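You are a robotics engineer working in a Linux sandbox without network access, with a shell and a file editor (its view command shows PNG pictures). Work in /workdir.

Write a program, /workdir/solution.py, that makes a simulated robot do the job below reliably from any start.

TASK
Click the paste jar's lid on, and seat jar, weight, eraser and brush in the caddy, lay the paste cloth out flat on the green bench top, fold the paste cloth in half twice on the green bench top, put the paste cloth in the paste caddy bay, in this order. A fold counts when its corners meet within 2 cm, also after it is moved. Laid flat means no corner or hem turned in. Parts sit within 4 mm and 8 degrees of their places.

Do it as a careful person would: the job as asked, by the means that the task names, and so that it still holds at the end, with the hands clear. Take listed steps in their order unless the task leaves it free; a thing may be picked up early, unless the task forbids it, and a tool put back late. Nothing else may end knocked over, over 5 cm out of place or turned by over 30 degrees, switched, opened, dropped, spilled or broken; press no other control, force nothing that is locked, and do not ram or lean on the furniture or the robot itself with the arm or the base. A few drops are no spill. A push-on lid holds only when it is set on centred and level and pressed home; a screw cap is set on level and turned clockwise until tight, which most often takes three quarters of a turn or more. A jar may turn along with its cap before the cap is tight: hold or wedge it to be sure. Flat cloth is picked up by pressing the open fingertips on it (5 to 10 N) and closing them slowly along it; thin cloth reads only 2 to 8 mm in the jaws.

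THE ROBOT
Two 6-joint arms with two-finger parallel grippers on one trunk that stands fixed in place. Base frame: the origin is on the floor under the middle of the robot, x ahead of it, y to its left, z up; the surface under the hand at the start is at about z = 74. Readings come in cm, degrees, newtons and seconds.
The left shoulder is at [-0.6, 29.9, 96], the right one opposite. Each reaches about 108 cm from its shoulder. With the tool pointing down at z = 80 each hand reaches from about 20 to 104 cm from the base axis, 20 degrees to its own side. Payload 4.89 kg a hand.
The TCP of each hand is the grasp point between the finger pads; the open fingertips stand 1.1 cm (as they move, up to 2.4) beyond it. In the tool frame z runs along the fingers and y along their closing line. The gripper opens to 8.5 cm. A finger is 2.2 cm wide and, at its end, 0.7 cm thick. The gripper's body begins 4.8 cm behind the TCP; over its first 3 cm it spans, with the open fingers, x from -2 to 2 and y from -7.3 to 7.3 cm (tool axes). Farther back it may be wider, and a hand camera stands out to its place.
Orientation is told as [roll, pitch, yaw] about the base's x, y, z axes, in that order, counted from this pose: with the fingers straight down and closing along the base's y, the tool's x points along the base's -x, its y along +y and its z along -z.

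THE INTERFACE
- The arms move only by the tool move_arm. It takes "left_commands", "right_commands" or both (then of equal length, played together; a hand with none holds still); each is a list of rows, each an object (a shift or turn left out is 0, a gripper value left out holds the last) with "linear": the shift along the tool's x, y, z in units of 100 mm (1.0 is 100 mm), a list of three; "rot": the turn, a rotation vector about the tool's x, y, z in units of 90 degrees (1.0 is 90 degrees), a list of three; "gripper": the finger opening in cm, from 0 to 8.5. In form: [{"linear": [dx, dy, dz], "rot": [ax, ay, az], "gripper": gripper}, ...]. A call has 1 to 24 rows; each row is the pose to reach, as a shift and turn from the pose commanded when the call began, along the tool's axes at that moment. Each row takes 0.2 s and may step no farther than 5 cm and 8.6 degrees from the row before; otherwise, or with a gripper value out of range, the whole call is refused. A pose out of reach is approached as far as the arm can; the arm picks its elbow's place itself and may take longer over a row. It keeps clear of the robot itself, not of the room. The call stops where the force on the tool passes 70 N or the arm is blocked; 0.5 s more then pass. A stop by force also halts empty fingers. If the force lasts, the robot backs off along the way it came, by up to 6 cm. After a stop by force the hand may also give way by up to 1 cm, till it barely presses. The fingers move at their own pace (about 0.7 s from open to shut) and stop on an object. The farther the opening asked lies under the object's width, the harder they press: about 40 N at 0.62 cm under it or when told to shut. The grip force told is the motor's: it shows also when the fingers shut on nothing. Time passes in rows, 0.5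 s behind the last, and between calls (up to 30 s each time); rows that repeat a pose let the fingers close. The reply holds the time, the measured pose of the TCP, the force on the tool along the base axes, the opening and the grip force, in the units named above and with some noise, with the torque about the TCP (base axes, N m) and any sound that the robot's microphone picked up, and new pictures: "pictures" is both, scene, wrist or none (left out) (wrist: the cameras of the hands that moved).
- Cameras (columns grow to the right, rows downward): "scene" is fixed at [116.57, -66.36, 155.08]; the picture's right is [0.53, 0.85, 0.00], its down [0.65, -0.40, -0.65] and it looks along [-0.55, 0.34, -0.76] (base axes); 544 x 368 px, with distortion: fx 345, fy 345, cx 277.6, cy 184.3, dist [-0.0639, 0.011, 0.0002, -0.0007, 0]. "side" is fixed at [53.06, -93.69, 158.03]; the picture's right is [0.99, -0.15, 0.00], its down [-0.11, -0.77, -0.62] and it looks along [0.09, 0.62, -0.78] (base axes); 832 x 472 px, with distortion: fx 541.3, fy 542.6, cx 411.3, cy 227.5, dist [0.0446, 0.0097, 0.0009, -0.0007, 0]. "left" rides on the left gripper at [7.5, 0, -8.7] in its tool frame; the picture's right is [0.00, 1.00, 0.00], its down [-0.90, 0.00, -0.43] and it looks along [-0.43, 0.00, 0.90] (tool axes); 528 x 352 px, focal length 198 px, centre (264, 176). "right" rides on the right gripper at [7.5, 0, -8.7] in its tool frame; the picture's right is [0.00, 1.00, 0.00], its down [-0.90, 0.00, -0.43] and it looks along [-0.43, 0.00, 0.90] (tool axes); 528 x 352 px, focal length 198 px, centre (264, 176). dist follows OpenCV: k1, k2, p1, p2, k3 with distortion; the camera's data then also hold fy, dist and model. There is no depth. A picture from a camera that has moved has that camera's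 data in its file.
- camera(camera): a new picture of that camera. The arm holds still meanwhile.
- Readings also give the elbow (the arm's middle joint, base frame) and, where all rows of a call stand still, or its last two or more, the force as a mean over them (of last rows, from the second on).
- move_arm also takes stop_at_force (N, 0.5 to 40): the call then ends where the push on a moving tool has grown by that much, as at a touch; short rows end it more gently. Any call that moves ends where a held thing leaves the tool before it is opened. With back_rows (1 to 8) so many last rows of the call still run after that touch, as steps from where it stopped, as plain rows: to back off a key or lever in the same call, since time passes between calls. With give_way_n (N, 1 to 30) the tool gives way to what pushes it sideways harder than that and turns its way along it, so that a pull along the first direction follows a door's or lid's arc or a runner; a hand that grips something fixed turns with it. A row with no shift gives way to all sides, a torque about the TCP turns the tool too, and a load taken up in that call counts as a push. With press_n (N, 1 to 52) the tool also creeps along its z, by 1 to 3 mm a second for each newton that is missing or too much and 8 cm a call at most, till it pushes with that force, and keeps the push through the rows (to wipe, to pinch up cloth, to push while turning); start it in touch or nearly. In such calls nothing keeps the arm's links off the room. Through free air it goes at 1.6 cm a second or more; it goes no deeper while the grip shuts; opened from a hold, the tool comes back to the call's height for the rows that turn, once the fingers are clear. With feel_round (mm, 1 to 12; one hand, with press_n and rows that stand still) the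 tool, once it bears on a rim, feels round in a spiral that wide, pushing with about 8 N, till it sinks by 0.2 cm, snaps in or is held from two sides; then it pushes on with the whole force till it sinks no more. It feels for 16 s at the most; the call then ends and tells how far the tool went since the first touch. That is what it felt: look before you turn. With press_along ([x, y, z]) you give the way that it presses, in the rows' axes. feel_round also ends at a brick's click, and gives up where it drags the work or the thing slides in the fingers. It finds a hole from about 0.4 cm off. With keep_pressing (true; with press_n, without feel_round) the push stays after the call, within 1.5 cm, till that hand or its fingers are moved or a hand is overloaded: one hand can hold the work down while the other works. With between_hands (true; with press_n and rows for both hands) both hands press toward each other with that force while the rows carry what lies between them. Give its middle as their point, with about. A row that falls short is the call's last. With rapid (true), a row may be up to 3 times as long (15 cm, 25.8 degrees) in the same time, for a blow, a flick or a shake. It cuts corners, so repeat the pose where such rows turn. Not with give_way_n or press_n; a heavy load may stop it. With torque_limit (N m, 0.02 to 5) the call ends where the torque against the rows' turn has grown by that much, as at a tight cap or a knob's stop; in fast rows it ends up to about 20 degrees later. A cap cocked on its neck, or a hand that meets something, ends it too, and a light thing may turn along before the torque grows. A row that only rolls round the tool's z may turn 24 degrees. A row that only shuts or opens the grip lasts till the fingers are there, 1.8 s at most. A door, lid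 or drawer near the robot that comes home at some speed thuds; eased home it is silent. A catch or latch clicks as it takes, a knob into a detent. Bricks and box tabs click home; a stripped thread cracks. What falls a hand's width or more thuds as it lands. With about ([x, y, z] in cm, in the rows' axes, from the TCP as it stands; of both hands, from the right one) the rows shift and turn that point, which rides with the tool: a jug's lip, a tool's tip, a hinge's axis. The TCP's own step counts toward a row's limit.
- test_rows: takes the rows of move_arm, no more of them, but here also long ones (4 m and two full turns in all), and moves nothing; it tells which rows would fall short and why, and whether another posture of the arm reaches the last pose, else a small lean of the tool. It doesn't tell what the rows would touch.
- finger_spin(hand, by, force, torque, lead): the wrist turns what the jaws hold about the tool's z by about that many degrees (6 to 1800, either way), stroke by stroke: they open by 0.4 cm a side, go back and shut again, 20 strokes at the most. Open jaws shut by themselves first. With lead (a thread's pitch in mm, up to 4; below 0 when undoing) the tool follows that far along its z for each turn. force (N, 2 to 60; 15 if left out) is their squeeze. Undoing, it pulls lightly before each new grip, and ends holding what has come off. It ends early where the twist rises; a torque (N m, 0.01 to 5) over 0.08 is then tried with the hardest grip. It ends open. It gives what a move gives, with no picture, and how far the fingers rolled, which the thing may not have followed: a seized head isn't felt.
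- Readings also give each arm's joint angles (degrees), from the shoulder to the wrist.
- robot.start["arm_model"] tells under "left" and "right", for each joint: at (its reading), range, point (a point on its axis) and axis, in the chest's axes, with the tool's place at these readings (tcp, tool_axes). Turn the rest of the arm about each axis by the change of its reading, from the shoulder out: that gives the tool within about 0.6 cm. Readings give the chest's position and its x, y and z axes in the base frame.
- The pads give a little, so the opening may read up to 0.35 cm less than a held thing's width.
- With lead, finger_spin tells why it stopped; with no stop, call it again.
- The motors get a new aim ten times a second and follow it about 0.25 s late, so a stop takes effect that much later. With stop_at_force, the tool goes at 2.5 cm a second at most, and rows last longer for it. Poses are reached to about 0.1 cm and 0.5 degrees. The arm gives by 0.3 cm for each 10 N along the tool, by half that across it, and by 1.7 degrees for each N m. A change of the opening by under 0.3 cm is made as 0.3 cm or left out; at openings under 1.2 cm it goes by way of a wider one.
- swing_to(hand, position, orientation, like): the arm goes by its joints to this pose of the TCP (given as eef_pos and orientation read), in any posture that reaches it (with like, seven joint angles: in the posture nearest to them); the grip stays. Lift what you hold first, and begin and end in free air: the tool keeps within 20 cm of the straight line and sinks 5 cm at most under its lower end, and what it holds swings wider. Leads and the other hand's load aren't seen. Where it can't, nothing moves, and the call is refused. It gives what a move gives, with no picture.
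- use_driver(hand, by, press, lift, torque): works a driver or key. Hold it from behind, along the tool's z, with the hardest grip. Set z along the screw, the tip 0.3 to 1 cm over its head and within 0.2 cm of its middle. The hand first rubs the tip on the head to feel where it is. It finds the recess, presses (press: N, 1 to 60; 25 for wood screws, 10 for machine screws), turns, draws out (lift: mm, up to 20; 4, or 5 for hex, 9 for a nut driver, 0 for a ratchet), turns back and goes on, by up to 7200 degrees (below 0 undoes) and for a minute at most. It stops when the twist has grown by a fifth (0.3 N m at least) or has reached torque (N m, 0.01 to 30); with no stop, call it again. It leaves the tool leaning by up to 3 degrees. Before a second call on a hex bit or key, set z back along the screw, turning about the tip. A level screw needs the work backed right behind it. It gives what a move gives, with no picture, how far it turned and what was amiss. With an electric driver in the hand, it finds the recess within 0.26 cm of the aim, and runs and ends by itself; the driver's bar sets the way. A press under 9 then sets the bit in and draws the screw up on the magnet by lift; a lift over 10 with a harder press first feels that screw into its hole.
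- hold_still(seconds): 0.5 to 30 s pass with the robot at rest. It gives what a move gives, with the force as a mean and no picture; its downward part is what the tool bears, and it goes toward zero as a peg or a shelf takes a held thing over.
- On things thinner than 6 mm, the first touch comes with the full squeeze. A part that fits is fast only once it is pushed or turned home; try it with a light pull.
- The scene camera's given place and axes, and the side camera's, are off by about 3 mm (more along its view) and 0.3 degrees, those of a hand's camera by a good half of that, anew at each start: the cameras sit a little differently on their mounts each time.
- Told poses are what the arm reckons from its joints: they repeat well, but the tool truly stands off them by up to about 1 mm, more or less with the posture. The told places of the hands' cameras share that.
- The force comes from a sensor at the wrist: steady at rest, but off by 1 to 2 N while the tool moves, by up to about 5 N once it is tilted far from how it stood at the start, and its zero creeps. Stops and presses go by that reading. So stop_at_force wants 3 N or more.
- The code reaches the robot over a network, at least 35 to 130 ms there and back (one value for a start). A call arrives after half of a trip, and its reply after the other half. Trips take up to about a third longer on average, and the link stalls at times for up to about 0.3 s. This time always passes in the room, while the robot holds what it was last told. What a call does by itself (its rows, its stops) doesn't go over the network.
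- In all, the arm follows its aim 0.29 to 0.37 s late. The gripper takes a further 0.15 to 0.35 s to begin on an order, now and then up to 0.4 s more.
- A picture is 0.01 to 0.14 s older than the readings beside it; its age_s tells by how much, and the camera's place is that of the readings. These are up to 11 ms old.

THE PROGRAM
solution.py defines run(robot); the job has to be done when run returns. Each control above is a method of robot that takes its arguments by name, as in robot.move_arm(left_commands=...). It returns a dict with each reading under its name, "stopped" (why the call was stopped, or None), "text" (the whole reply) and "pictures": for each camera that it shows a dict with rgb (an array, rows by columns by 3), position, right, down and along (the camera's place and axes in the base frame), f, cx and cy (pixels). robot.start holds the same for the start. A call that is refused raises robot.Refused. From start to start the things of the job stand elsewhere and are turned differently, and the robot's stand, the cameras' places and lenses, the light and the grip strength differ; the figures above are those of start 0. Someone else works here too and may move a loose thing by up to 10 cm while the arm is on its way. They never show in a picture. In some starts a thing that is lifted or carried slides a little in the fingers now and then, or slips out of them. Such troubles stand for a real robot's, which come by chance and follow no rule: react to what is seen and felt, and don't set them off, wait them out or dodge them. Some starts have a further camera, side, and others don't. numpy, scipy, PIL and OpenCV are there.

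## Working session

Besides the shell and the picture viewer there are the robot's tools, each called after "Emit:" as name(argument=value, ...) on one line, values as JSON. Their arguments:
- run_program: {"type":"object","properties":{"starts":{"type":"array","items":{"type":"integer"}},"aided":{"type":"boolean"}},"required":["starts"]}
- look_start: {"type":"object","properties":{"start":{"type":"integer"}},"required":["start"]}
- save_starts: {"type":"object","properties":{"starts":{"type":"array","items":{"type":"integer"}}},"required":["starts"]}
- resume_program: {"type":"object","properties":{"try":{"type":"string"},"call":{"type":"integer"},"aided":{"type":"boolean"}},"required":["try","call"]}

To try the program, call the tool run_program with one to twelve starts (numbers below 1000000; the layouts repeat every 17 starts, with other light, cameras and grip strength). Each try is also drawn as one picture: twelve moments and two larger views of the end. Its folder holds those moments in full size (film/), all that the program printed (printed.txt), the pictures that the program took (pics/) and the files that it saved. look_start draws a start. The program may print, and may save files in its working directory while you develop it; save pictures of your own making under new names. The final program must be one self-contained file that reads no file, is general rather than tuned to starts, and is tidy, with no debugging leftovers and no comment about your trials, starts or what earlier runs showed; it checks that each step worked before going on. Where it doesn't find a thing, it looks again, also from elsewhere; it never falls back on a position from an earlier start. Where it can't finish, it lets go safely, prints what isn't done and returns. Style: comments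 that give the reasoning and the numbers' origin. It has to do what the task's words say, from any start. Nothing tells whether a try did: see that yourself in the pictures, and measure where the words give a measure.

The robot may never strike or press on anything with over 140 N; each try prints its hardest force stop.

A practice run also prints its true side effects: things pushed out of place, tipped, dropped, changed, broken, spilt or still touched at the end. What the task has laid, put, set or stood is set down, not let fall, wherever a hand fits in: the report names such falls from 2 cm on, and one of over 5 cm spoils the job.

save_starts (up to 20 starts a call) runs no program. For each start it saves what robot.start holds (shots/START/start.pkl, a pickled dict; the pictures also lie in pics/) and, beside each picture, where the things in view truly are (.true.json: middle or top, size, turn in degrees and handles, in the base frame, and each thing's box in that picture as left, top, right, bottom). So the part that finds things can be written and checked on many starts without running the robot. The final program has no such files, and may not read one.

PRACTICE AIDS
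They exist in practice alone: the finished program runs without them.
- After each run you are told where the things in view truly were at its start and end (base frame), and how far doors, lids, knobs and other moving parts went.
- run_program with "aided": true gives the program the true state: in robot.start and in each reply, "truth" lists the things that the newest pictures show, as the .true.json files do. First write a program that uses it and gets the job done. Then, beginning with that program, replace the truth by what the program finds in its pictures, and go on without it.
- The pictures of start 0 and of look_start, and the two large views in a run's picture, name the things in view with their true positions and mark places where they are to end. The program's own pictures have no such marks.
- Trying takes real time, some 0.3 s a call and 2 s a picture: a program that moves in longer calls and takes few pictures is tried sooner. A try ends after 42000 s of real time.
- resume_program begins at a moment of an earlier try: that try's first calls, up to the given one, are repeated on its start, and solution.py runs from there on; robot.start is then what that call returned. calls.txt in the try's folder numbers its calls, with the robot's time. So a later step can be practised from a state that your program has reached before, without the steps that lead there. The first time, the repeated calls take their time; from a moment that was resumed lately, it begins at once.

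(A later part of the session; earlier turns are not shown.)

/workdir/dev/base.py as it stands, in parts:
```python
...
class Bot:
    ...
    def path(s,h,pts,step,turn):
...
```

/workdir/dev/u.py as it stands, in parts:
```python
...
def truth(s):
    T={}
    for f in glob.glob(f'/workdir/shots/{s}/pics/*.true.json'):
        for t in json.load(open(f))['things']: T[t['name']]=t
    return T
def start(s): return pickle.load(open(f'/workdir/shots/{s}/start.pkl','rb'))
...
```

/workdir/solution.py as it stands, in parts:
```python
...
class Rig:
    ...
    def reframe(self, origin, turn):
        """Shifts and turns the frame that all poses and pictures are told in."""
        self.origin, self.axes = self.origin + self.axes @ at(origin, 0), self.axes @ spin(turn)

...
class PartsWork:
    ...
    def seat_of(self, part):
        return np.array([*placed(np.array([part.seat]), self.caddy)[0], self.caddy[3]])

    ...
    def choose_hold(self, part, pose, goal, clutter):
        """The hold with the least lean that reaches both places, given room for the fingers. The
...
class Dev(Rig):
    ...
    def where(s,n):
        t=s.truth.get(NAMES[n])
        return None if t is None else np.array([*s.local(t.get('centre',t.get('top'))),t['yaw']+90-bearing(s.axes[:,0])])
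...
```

```bash
cd /workdir; python3 dev/dry.py 4 7 9 10 11 6 14 15 16 | cut -c1-330
```

```text
4 [-84. -11.] [-24. -71.] time 330 calls 243 pics 59
   | station -35.2 | bite [('r', -5, [0.0, 0.0, 0.0], 0.15), ('l', -2.5, [0.0, 0.0, 0.0], 0.15)] | far 24.0 | bite [('r', -10, [0.0, 0.0, 0.0], 0.15), ('l', -5.0, [0.0, 0.0, 0.0], 0.15)] | bite [('r', -15.000000000000014, [0.0, 0.0, 0.0], 0.15)] | bite [('r', 0, [0.0, 0.0, 0.0], 0.15)]
   out right short -15.7 [-6.0, -45.0, 86.0] 
7 [-83. -16.] [-24. -76.] time 329 calls 243 pics 59
   | station -35.2 | bite [('r', 0, [0.0, 0.0, 0.0], 0.15), ('l', 0.0, [0.0, 0.0, 0.0], 0.15)] | far 25.0 | bite [('r', 0, [0.0, 0.0, 0.0], 0.15), ('l', 0.0, [0.0, 0.0, 0.0], 0.15)] | bite [('r', -15.000000000000014, [0.0, 0.0, 0.0], 0.15)] | bite [('r', 0, [0.0, 0.0, 0.0], 0.15)]
   out right roll 173.9 [-6.0, -44.0, 86.0] 
   out right span 82.1 [36.0, 4.0, 96.0] 
9 [-83.  -6.] [-24. -66.] time 326 calls 243 pics 59
   | station -35.2 | bite [('r', -25, [0.0, 0.0, 0.0], 0.15), ('l', -12.5, [0.0, 0.0, 0.0], 0.15)] | far 24.0 | bite [('r', -25, [0.0, 0.0, 0.0], 0.15), ('l', -12.5, [0.0, 0.0, 0.0], 0.15)] | bite [('r', -15.000000000000014, [0.0, 0.0, 0.0], 0.15)] | bite [('r', 0, [0.0, 0.0, 0.0], 0.15)]
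   out right short -13.6 [-6.0, -44.0, 86.0] 
10 [-52.  -9.] [-52. -93.] time 328 calls 232 pics 59
   | station -61.3 | bite [('r', 0, [0.0, 0.0, 0.0], 0.15), ('l', 0.0, [0.0, 0.0, 0.0], 0.15)] | far 25.0 | bite [('r', 0, [0.0, 0.0, 0.0], 0.15), ('l', 0.0, [0.0, 0.0, 0.0], 0.15)] | bite [('r', -15.000000000000014, [0.0, 0.0, 0.0], 0.15)] | bite [('l', 0, [0.0, 0.0, 0.0], 0.15)]
   cal right span 82.7 [27.0, -18.0, 87.0] 
Stopped, as the brush is out of reach. Not done: seat the brush; lay the cloth out, fold it twice and put it in the bay; put the tray back.
11 [-58.  -4.] [-57. -88.] time 146 calls 146 pics 49
   | TROUBLE the brush is out of reach | TROUBLE the brush is out of reach | TROUBLE the brush is out of reach | TROUBLE the brush is out of reach | ABORT the brush is out of reach
   cal right span 83.6 [27.0, -18.0, 87.0] 
6 [-83. -10.] [-24. -69.] time 330 calls 243 pics 59
   | station -35.2 | bite [('r', -10, [0.0, 0.0, 0.0], 0.15), ('l', -5.0, [0.0, 0.0, 0.0], 0.15)] | far 24.5 | bite [('r', -15, [0.0, 0.0, 0.0], 0.15), ('l', -7.5, [0.0, 0.0, 0.0], 0.15)] | bite [('r', -15.000000000000014, [0.0, 0.0, 0.0], 0.15)] | bite [('r', 0, [0.0, 0.0, 0.0], 0.15)]
14 [-83.  -1.] [-24. -61.] time 332 calls 243 pics 59
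   | station -35.2 | bite [('r', -35, [0.0, 0.0, 0.0], 0.15), ('l', -17.5, [0.0, 0.0, 0.0], 0.15)] | far 22.5 | bite [('r', -40, [0.0, 0.0, 0.0], 0.15), ('l', -20.0, [0.0, 0.0, 0.0], 0.15)] | bite [('r', -15.000000000000014, [0.0, 0.0, 0.0], 0.15)] | bite [('r', 0, [0.0, 0.0, 0.0], 0.15)]
   out left gap -11.3 [-6.0, -24.0, 79.0] ('w3', 'w2')
   out right gap -11.8 [-9.0, -42.0, 82.0] ('w3', 'w2')
   fold1 left gap -11.8 [1.0, -23.0, 89.0] ('body', 'w2')
   out right short -8.7 [-6.0, -44.0, 86.0] 
15 [-52.   2.] [-52. -82.] time 318 calls 230 pics 59
   | station -61.3 | bite [('r', 0, [0.0, 0.0, 0.0], 0.15), ('l', 0.0, [0.0, 0.0, 0.0], 0.15)] | far 25.0 | bite [('r', 0, [0.0, 0.0, 0.0], 0.15), ('l', 0.0, [0.0, 0.0, 0.0], 0.15)] | bite [('r', -15.000000000000014, [0.0, 0.0, 0.0], 0.15)] | bite [('l', 0, [0.0, 0.0, 0.0], 0.15)]
16 [-84. -11.] [-25. -71.] time 334 calls 243 pics 59
   | station -35.2 | bite [('r', -5, [0.0, 0.0, 0.0], 0.15), ('l', -2.5, [0.0, 0.0, 0.0], 0.15)] | far 24.0 | bite [('r', -10, [0.0, 0.0, 0.0], 0.15), ('l', -5.0, [0.0, 0.0, 0.0], 0.15)] | bite [('r', -15.000000000000014, [0.0, 0.0, 0.0], 0.15)] | bite [('r', 0, [0.0, 0.0, 0.0], 0.15)]
   out right short -15.8 [-6.0, -45.0, 86.0] 
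```

```bash
cd /workdir; cat > /tmp/holds.py <<'E'
import sys; sys.path.insert(0,'/workdir/dev')
import numpy as np,u,os
os.chdir('/tmp'); G={}; exec(open('/workdir/solution.py').read(),G)
class R: pass
for n in range(17):
    r=R(); r.start=u.start(n); T=u.truth(n); r.start['truth']=list(T.values()); b=G['Dev'](r)
    t=T['green bench top']; a=t['yaw']+90; b.reframe(np.array(t['top'][:2])-G['turned']([40,-49.1],a),a)
    c=b.where('caddy'); c[2]=74; pw=G['PartsWork'](b,c); out=[]
    for part in (G['ERASER'],G['BRUSH']):
        w=b.where(part.name)
        if w is None: out.append('none'); continue
        w[2]=74; res=[]
        for flip in (0,180) if part.name=='brush' else (0,):
            bad=0;le=None
            for d in [(0,0),(8,0),(-6,0),(0,8),(0,-8)]:
                try: h=pw.choose_hold(part,w+[*d,0,flip],pw.seat_of(part),np.zeros((0,2))); le=h.lean if le is None else le
                except G['Trouble']: bad+=1
            res.append((round(G['wrap'](w[3]+flip)),le,bad))
        out.append((w[:2].round().tolist(),res))
    print(n,pw.hand,out)
E
python3 /tmp/holds.py
```

```text
0 right [([16.0, -36.0], [(36, 0, 0)]), ([6.0, -8.0], [(-73, 0, 0), (107, 0, 0)])]
1 left [([9.0, -8.0], [(91, 0, 0)]), ([14.0, 5.0], [(-118, 0, 0), (62, 0, 0)])]
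2 left [([16.0, -32.0], [(-50, 0, 0)]), ([3.0, -6.0], [(-104, 0, 0), (76, 0, 0)])]
3 left [([14.0, -37.0], [(159, 0, 0)]), ([7.0, -14.0], [(-100, 0, 0), (80, 0, 0)])]
4 right [([15.0, -24.0], [(172, 0, 0)]), ([8.0, -9.0], [(90, 0, 0), (-90, 0, 0)])]
5 right [([16.0, -5.0], [(-161, 0, 0)]), ([11.0, -29.0], [(26, 0, 0), (-154, 0, 0)])]Traceback (most recent call last):
  File "/tmp/holds.py", line 7, in <module>
    t=T['green bench top']; a=t['yaw']+90; b.reframe(np.array(t['top'][:2])-G['turned']([40,-49.1],a),a)
      ~^^^^^^^^^^^^^^^^^^^
KeyError: 'green bench top'
```

```bash
cd /workdir; sed -i "s/    t=T\['green bench top'\]; a=.*/    t=T['paste caddy bay']; a=t['yaw']+90; b.reframe(np.array(t.get('centre',t.get('top'))[:2])-G['turned']([32,0],a),a)/" /tmp/holds.py; python3 /tmp/holds.py | tail -11
```

```text
6 right [([15.0, -30.0], [(-127, 0, 0)]), ([4.0, -30.0], [(98, 0, 0), (-82, 0, 0)])]
7 right [([15.0, -38.0], [(-12, 0, 0)]), ([5.0, -22.0], [(103, 0, 0), (-77, 0, 0)])]
8 right [([10.0, -29.0], [(28, 0, 0)]), ([4.0, -17.0], [(-112, 0, 0), (68, 0, 0)])]
9 right [([15.0, -26.0], [(-14, 0, 0)]), ([9.0, -11.0], [(97, 0, 0), (-83, 0, 0)])]
10 left [([5.0, -35.0], [(38, 0, 0)]), ([5.0, -10.0], [(75, 0, 0), (-105, 0, 0)])]
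11 left [([15.0, 9.0], [(152, 0, 0)]), ([10.0, -16.0], [(-92, 0, 0), (88, 0, 0)])]
12 right [([16.0, -20.0], [(-46, 0, 0)]), ([11.0, 6.0], [(127, 0, 0), (-53, 0, 0)])]
13 right [([18.0, -32.0], [(-98, 0, 0)]), ([6.0, -19.0], [(53, 0, 0), (-127, 0, 0)])]
14 right [([15.0, -15.0], [(62, 0, 0)]), ([14.0, 8.0], [(-105, 0, 0), (75, 0, 0)])]
15 left [([14.0, -43.0], [(-134, 0, 0)]), ([4.0, -12.0], [(88, 0, 0), (-92, 0, 0)])]
16 right [([17.0, -4.0], [(35, 0, 0)]), ([12.0, -40.0], [(67, 0, 0), (-113, 0, 0)])]
```

Emit:
run_program(starts=[6,7,14,15,16,11], aided=true)

```text
start 6: the program ran to its end; ended at 248 s after 177 calls; force stops 0; side effects: none; picture: runs/021_start6/film.png
truly, at the start (base frame, cm): paste jar middle [85.8, -12.2, 76.4], turned 177.0 degrees; brass weight middle [74.4, -18.5, 76.1], turned 173.0 degrees; eraser middle [61.8, -41.0, 75.4], turned 98.0 degrees; paste brush middle [54.9, -33.0, 74.6], turned -37.0 degrees; jar lid middle [68.5, -36.3, 74.6], turned -97.0 degrees; paste cloth middle [69.3, -56.2, 75.6], its own corners [[66.2, -52.3, 74.5], [55.8, -53.2, 74.1], [73.3, -69.3, 74.5], [82.7, -55.5, 74.6]], 49% lying open; paste caddy bay top [95.5, -31.7, 74.8], turned -135.0 degrees; letter k block middle [58.3, -68.5, 76.0], turned -135.0 degrees; letter m block middle [54.9, -71.9, 76.0], turned -135.0 degrees; type spacer middle [51.5, -75.3, 75.8], turned -135.0 degrees; letter o block middle [61.7, -71.9, 76.0], turned -135.0 degrees; letter r block middle [58.3, -75.3, 76.0], turned -135.0 degrees; letter e block middle [54.9, -78.7, 76.0], turned -135.0 degrees; type board middle [58.3, -75.3, 74.6], turned -135.0 degrees; drip tray middle [72.9, -57.5, 74.9], turned -135.0 degrees; letter t block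 middle [58.3, -82.1, 76.0], turned -135.0 degrees
truly, at the end (base frame, cm): paste jar middle [90.6, -46.4, 77.2], turned 158.0 degrees; brass weight middle [80.6, -36.5, 76.9], turned 162.0 degrees; eraser middle [85.4, -41.4, 76.2], turned 45.0 degrees; paste brush middle [88.7, -51.7, 76.0], turned -135.0 degrees; jar lid middle [90.6, -46.4, 79.5], turned -97.0 degrees; paste cloth middle [69.3, -56.2, 75.6], its own corners [[66.2, -52.3, 74.5], [55.8, -53.2, 74.1], [73.3, -69.3, 74.5], [82.7, -55.5, 74.6]], 49% lying open; green bench top top [66.5, -72.1, 74.0], turned -135.0 degrees; paste caddy bay top [95.5, -31.8, 74.8], turned -135.0 degrees; letter k block middle [58.3, -68.5, 76.0], turned -135.0 degrees; drip tray middle [72.9, -57.5, 74.9], turned -135.0 degrees; letter m block middle [54.9, -71.9, 76.0], turned -135.0 degrees; letter o block middle [61.7, -71.9, 76.0], turned -135.0 degrees; letter r block middle [58.3, -75.3, 76.0], turned -135.0 degrees; type spacer middle [51.5, -75.3, 75.8], turned -135.0 degrees; type board middle [58.3, -75.3, 74.6], turned -135.0 degrees
truly, parts that move: second right window handle turns from 0 (shut) to 90 (open) degrees: 0 at the start, 0 to 0 on the way, 0 at the end
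Stopped, as the brush was not found. Not done: seat the brush; lay the cloth out, fold it twice and put it in the bay; put the tray back.

start 7: the program ran to its end; ended at 139 s after 104 calls; force stops 0; side effects: none; picture: runs/021_start7/film.png
truly, at the start (base frame, cm): paste jar middle [85.5, -9.5, 76.4], turned -24.0 degrees; brass weight middle [73.1, -29.3, 76.1], turned -139.0 degrees; eraser middle [59.8, -43.3, 75.4], turned -147.0 degrees; paste brush middle [64.1, -25.0, 74.6], turned -32.0 degrees; jar lid middle [68.6, -38.6, 74.6], turned -93.0 degrees; paste cloth middle [73.7, -52.9, 75.7], its own corners [[69.2, -49.0, 75.4], [63.6, -46.4, 77.8], [74.8, -67.5, 74.5], [84.7, -55.4, 74.5]], 47% lying open; green bench top top [70.0, -68.6, 74.0], turned -135.0 degrees; paste caddy bay top [99.1, -28.2, 74.8], turned -135.0 degrees; letter k block middle [61.9, -65.0, 76.0], turned -135.0 degrees; letter m block middle [58.5, -68.4, 76.0], turned -135.0 degrees; type spacer middle [55.1, -71.8, 75.8], turned -135.0 degrees; letter o block middle [65.3, -68.4, 76.0], turned -135.0 degrees; letter r block middle [61.9, -71.8, 76.0], turned -135.0 degrees; letter e block middle [58.5, -75.2, 76.0], turned -135.0 degrees; type board middle [61.9, -71.8, 74.6], turned -135.0 degrees; drip tray middle [75.8, -54.8, 74.9], turned -139.0 degrees
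truly, at the end (base frame, cm): paste jar middle [85.5, -9.6, 76.4], turned -23.0 degrees; brass weight middle [73.1, -29.3, 76.1], turned -139.0 degrees; eraser middle [59.8, -43.3, 75.4], turned -147.0 degrees; paste brush middle [64.1, -25.0, 74.6], turned -32.0 degrees; jar lid middle [85.5, -9.6, 78.7], turned -24.0 degrees; paste cloth middle [73.7, -52.9, 75.7], its own corners [[69.2, -49.0, 75.4], [63.6, -46.4, 77.8], [74.8, -67.5, 74.5], [84.7, -55.4, 74.5]], 47% lying open; green bench top top [70.0, -68.6, 74.0], turned -135.0 degrees; paste caddy bay top [99.1, -28.2, 74.8], turned -135.0 degrees; paste caddy middle [95.5, -31.8, 75.7], turned -135.0 degrees; second right window handle middle [100.0, 10.1, 117.7], turned to 0.0 degrees (shut 0.0, open 90.0)
truly, parts that move: second right window handle turns from 0 (shut) to 90 (open) degrees: 0 at the start, 0 to 0 on the way, 0 at the end
Stopped, as the lid has been moved. Not done: click the lid on; seat the jar; seat the weight; seat the eraser; seat the brush; lay the cloth out, fold it twice and put it in the bay; put the tray back.

start 14: the program ran to its end; ended at 811 s after 457 calls; force stops 0; side effects: none; picture: runs/021_start14/film.png
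truly, at the start (base frame, cm): paste jar middle [58.2, -46.9, 76.4], turned -7.0 degrees; brass weight middle [62.4, -30.0, 76.1], turned 18.0 degrees; eraser middle [66.0, -37.4, 75.4], turned -73.0 degrees; paste brush middle [81.1, -20.5, 74.6], turned 120.0 degrees; jar lid middle [71.3, -19.4, 74.6], turned 39.0 degrees; paste cloth middle [64.8, -65.1, 76.0], its own corners [[61.7, -59.6, 74.5], [53.5, -66.4, 74.5], [59.9, -73.1, 74.5], [73.9, -66.6, 74.5]], 39% lying open; green bench top top [59.4, -79.2, 74.0], turned -135.0 degrees; paste caddy bay top [88.5, -38.8, 74.8], turned -135.0 degrees; second right window handle middle [89.4, -0.5, 117.7], turned to 0.0 degrees (shut 0.0, open 90.0); letter k block middle [51.3, -75.6, 76.0], turned -135.0 degrees
truly, at the end (base frame, cm): paste jar middle [83.5, -53.5, 77.2], turned 0.0 degrees; brass weight middle [73.6, -43.5, 76.9], turned 16.0 degrees; eraser middle [78.5, -48.4, 76.2], turned -135.0 degrees; paste brush middle [75.1, -52.2, 76.8], turned -135.0 degrees; jar lid middle [83.5, -53.5, 79.5], turned 43.0 degrees; paste cloth middle [45.9, -44.8, 73.3], its own corners [[57.8, -39.2, 75.7], [44.6, -54.0, 74.2], [31.3, -49.1, 69.4], [49.2, -32.6, 66.0]], 64% lying open; green bench top top [59.4, -79.2, 74.0], turned -135.0 degrees; paste caddy bay top [88.5, -38.8, 74.8], turned -135.0 degrees; drip tray middle [63.9, -65.7, 74.9], turned -135.0 degrees; letter o block middle [54.7, -79.0, 76.0], turned -135.0 degrees; letter k block middle [51.3, -75.6, 76.0], turned -135.0 degrees; letter r block middle [51.3, -82.4, 76.0], turned -135.0 degrees; letter m block middle [47.9, -79.0, 76.0], turned -135.0 degrees; type board middle [51.3, -82.4, 74.6], turned -135.0 degrees; letter t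 block middle [51.3, -89.2, 76.0], turned -135.0 degrees; letter e block middle [47.9, -85.8, 76.0], turned -135.0 degrees
truly, parts that move: second right window handle turns from 0 (shut) to 90 (open) degrees: 0 at the start, 0 to 0 on the way, 0 at the end
Stopped, as the cloth does not slide as it should. Not done: lay the cloth out, fold it twice and put it in the bay.

start 15: the program ran to its end; ended at 966 s after 494 calls; force stops 0; side effects: paste cloth on the floor; picture: runs/021_start15/film.png
truly, at the start (base frame, cm): paste jar middle [66.3, 44.8, 76.4], turned -174.0 degrees; brass weight middle [78.0, 15.2, 76.1], turned -62.0 degrees; eraser middle [71.7, -2.8, 75.4], turned 136.0 degrees; paste brush middle [61.9, 27.6, 74.6], turned -2.0 degrees; jar lid middle [69.9, 22.4, 74.6], turned 123.0 degrees; paste cloth middle [91.8, 5.2, 75.8], its own corners [[84.5, 9.8, 74.8], [80.9, -1.9, 74.1], [96.3, -4.4, 75.3], [100.3, 7.9, 74.5]], 46% lying open; green bench top top [98.0, -9.0, 74.0], turned -90.0 degrees; paste caddy bay top [90.0, 40.1, 74.8], turned -90.0 degrees; second right window handle middle [63.6, 67.8, 117.7], turned to 0.0 degrees (shut 0.0, open 90.0)
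truly, at the end (base frame, cm): paste jar middle [96.8, 26.1, 77.2], turned 162.0 degrees; brass weight middle [82.9, 26.2, 76.9], turned -90.0 degrees; eraser middle [89.7, 26.1, 76.2], turned 90.0 degrees; paste brush middle [90.1, 21.0, 76.8], turned -90.0 degrees; jar lid middle [96.8, 26.1, 79.5], turned 102.0 degrees; paste cloth middle [59.7, -20.5, 1.1], its own corners [[61.6, -36.1, 0.1], [62.4, -16.8, 4.0], [61.4, -4.3, 1.7], [63.8, -20.1, 0.1]], 32% lying open; green bench top top [98.0, -9.0, 74.0], turned -90.0 degrees; paste caddy bay top [90.0, 40.1, 74.8], turned -90.0 degrees; second right window handle middle [63.6, 67.8, 117.7], turned to 0.0 degrees (shut 0.0, open 90.0); paste caddy middle [90.0, 35.0, 75.7], turned -90.0 degrees
truly, parts that move: second right window handle turns from 0 (shut) to 90 (open) degrees: 0 at the start, 0 to 0 on the way, 0 at the end
Stopped, as the right hand could not get where it was needed. Not done: lay the cloth out, fold it twice and put it in the bay.

start 16: the program ran to its end; ended at 376 s after 249 calls; force stops 0; side effects: paste cloth on the floor; picture: runs/021_start16/film.png
truly, at the start (base frame, cm): paste jar middle [90.1, -8.5, 76.4], turned -155.0 degrees; brass weight middle [58.4, -33.6, 76.1], turned -109.0 degrees; eraser middle [82.1, -23.3, 75.4], turned -100.0 degrees; paste brush middle [52.9, -46.3, 74.6], turned -68.0 degrees; jar lid middle [66.1, -27.9, 74.6], turned -102.0 degrees; paste cloth middle [73.7, -58.9, 75.8], its own corners [[73.4, -51.1, 74.5], [61.7, -60.1, 74.5], [75.1, -71.2, 77.0], [81.1, -61.4, 74.1]], 44% lying open; green bench top top [66.5, -72.1, 74.0], turned -135.0 degrees; paste caddy bay top [95.5, -31.7, 74.8], turned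 -135.0 degrees; letter k block middle [58.3, -68.5, 76.0], turned -135.0 degrees; letter m block middle [54.9, -71.9, 76.0], turned -135.0 degrees; drip tray middle [68.9, -55.4, 74.9], turned -133.0 degrees; type spacer middle [51.5, -75.3, 75.8], turned -135.0 degrees; letter o block middle [61.7, -71.9, 76.0], turned -135.0 degrees; letter r block middle [58.3, -75.3, 76.0], turned -135.0 degrees; type board middle [58.3, -75.3, 74.6], turned -135.0 degrees; second right window handle middle [96.4, 6.6, 117.7], turned to 0.0 degrees (shut 0.0, open 90.0)
truly, at the end (base frame, cm): paste jar middle [90.5, -46.4, 77.2], turned -173.0 degrees; brass weight middle [80.6, -36.4, 76.9], turned -105.0 degrees; eraser middle [85.5, -41.3, 76.2], turned -135.0 degrees; paste brush middle [82.1, -45.2, 76.8], turned -135.0 degrees; jar lid middle [90.5, -46.4, 79.5], turned -98.0 degrees; paste cloth middle [51.0, -32.0, 1.2], its own corners [[42.3, -45.1, 0.1], [53.0, -41.2, 0.1], [52.2, -17.1, 0.2], [59.8, -28.5, 0.1]], 38% lying open; green bench top top [66.5, -72.1, 74.0], turned -135.0 degrees; paste caddy bay top [95.5, -31.8, 74.8], turned -135.0 degrees; drip tray middle [68.9, -55.5, 74.9], turned -134.0 degrees; letter o block middle [61.7, -71.9, 76.0], turned -135.0 degrees; letter k block middle [58.3, -68.5, 76.0], turned -135.0 degrees; letter r block middle [58.3, -75.3, 76.0], turned -135.0 degrees; letter m block middle [54.9, -71.9, 76.0], turned -135.0 degrees; type board middle [58.3, -75.3, 74.6], turned -135.0 degrees; letter e block middle [54.9, -78.7, 76.0], turned -135.0 degrees; letter t block middle [58.3, -82.1, 76.0], turned -135.0 degrees
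truly, parts that move: second right window handle turns from 0 (shut) to 90 (open) degrees: 0 at the start, 0 to 0 on the way, 0 at the end; second right window sash turns from 0 (shut) to 80 (open) degrees: 0 at the start, 0 to 0 on the way, 0 at the end
Stopped, as the cloth was not found. Not done: lay the cloth out, fold it twice and put it in the bay.

start 11: the program ran to its end; ended at 8 s after 7 calls; force stops 0; side effects: none; picture: runs/021_start11/film.png
truly, at the start (base frame, cm): paste jar middle [78.1, 46.5, 76.4], turned 8.0 degrees; brass weight middle [77.4, 13.6, 76.1], turned -84.0 degrees; eraser middle [78.0, 54.3, 75.4], turned 62.0 degrees; paste brush middle [72.6, 29.0, 74.6], turned 178.0 degrees; jar lid middle [79.2, 28.6, 74.6], turned -168.0 degrees; paste cloth middle [97.9, 9.7, 75.9], its own corners [[92.8, 16.7, 74.5], [91.2, 1.0, 74.5], [97.6, 1.7, 77.3], [104.6, 14.0, 74.1]], 37% lying open; green bench top top [103.0, -4.0, 74.0], turned -90.0 degrees; paste caddy bay top [95.0, 45.1, 74.8], turned -90.0 degrees; second right window handle middle [68.6, 72.8, 117.7], turned to 0.0 degrees (shut 0.0, open 90.0)
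truly, at the end (base frame, cm): paste jar middle [78.1, 46.5, 76.4], turned 8.0 degrees; brass weight middle [77.4, 13.6, 76.1], turned -84.0 degrees; eraser middle [78.0, 54.3, 75.4], turned 62.0 degrees; paste brush middle [72.6, 29.0, 74.6], turned 178.0 degrees; jar lid middle [79.2, 28.6, 74.6], turned -168.0 degrees; paste cloth middle [97.9, 9.7, 75.9], its own corners [[92.8, 16.7, 74.5], [91.2, 1.0, 74.5], [97.6, 1.7, 77.3], [104.6, 14.0, 74.1]], 37% lying open; green bench top top [103.0, -4.0, 74.0], turned -90.0 degrees; paste caddy bay top [95.0, 45.1, 74.8], turned -90.0 degrees; drip tray middle [93.7, 11.2, 74.9], turned -90.0 degrees; paste caddy middle [95.0, 40.0, 75.7], turned -90.0 degrees; letter k block middle [94.7, -7.2, 76.0], turned -90.0 degrees; letter o block middle [99.5, -7.2, 76.0], turned -90.0 degrees; letter m block middle [94.7, -12.0, 76.0], turned -90.0 degrees; letter r block middle [99.5, -12.0, 76.0], turned -90.0 degrees; type board middle [99.5, -12.0, 74.6], turned -90.0 degrees; type spacer middle [94.7, -16.8, 75.8], turned -90.0 degrees
truly, parts that move: second right window handle turns from 0 (shut) to 90 (open) degrees: 0 at the start, 0 to 0 on the way, 0 at the end
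Stopped, as the right hand could not get where it was needed. Not done: click the lid on; seat the jar; seat the weight; seat the eraser; seat the brush; lay the cloth out, fold it twice and put it in the bay; put the tray back.
```

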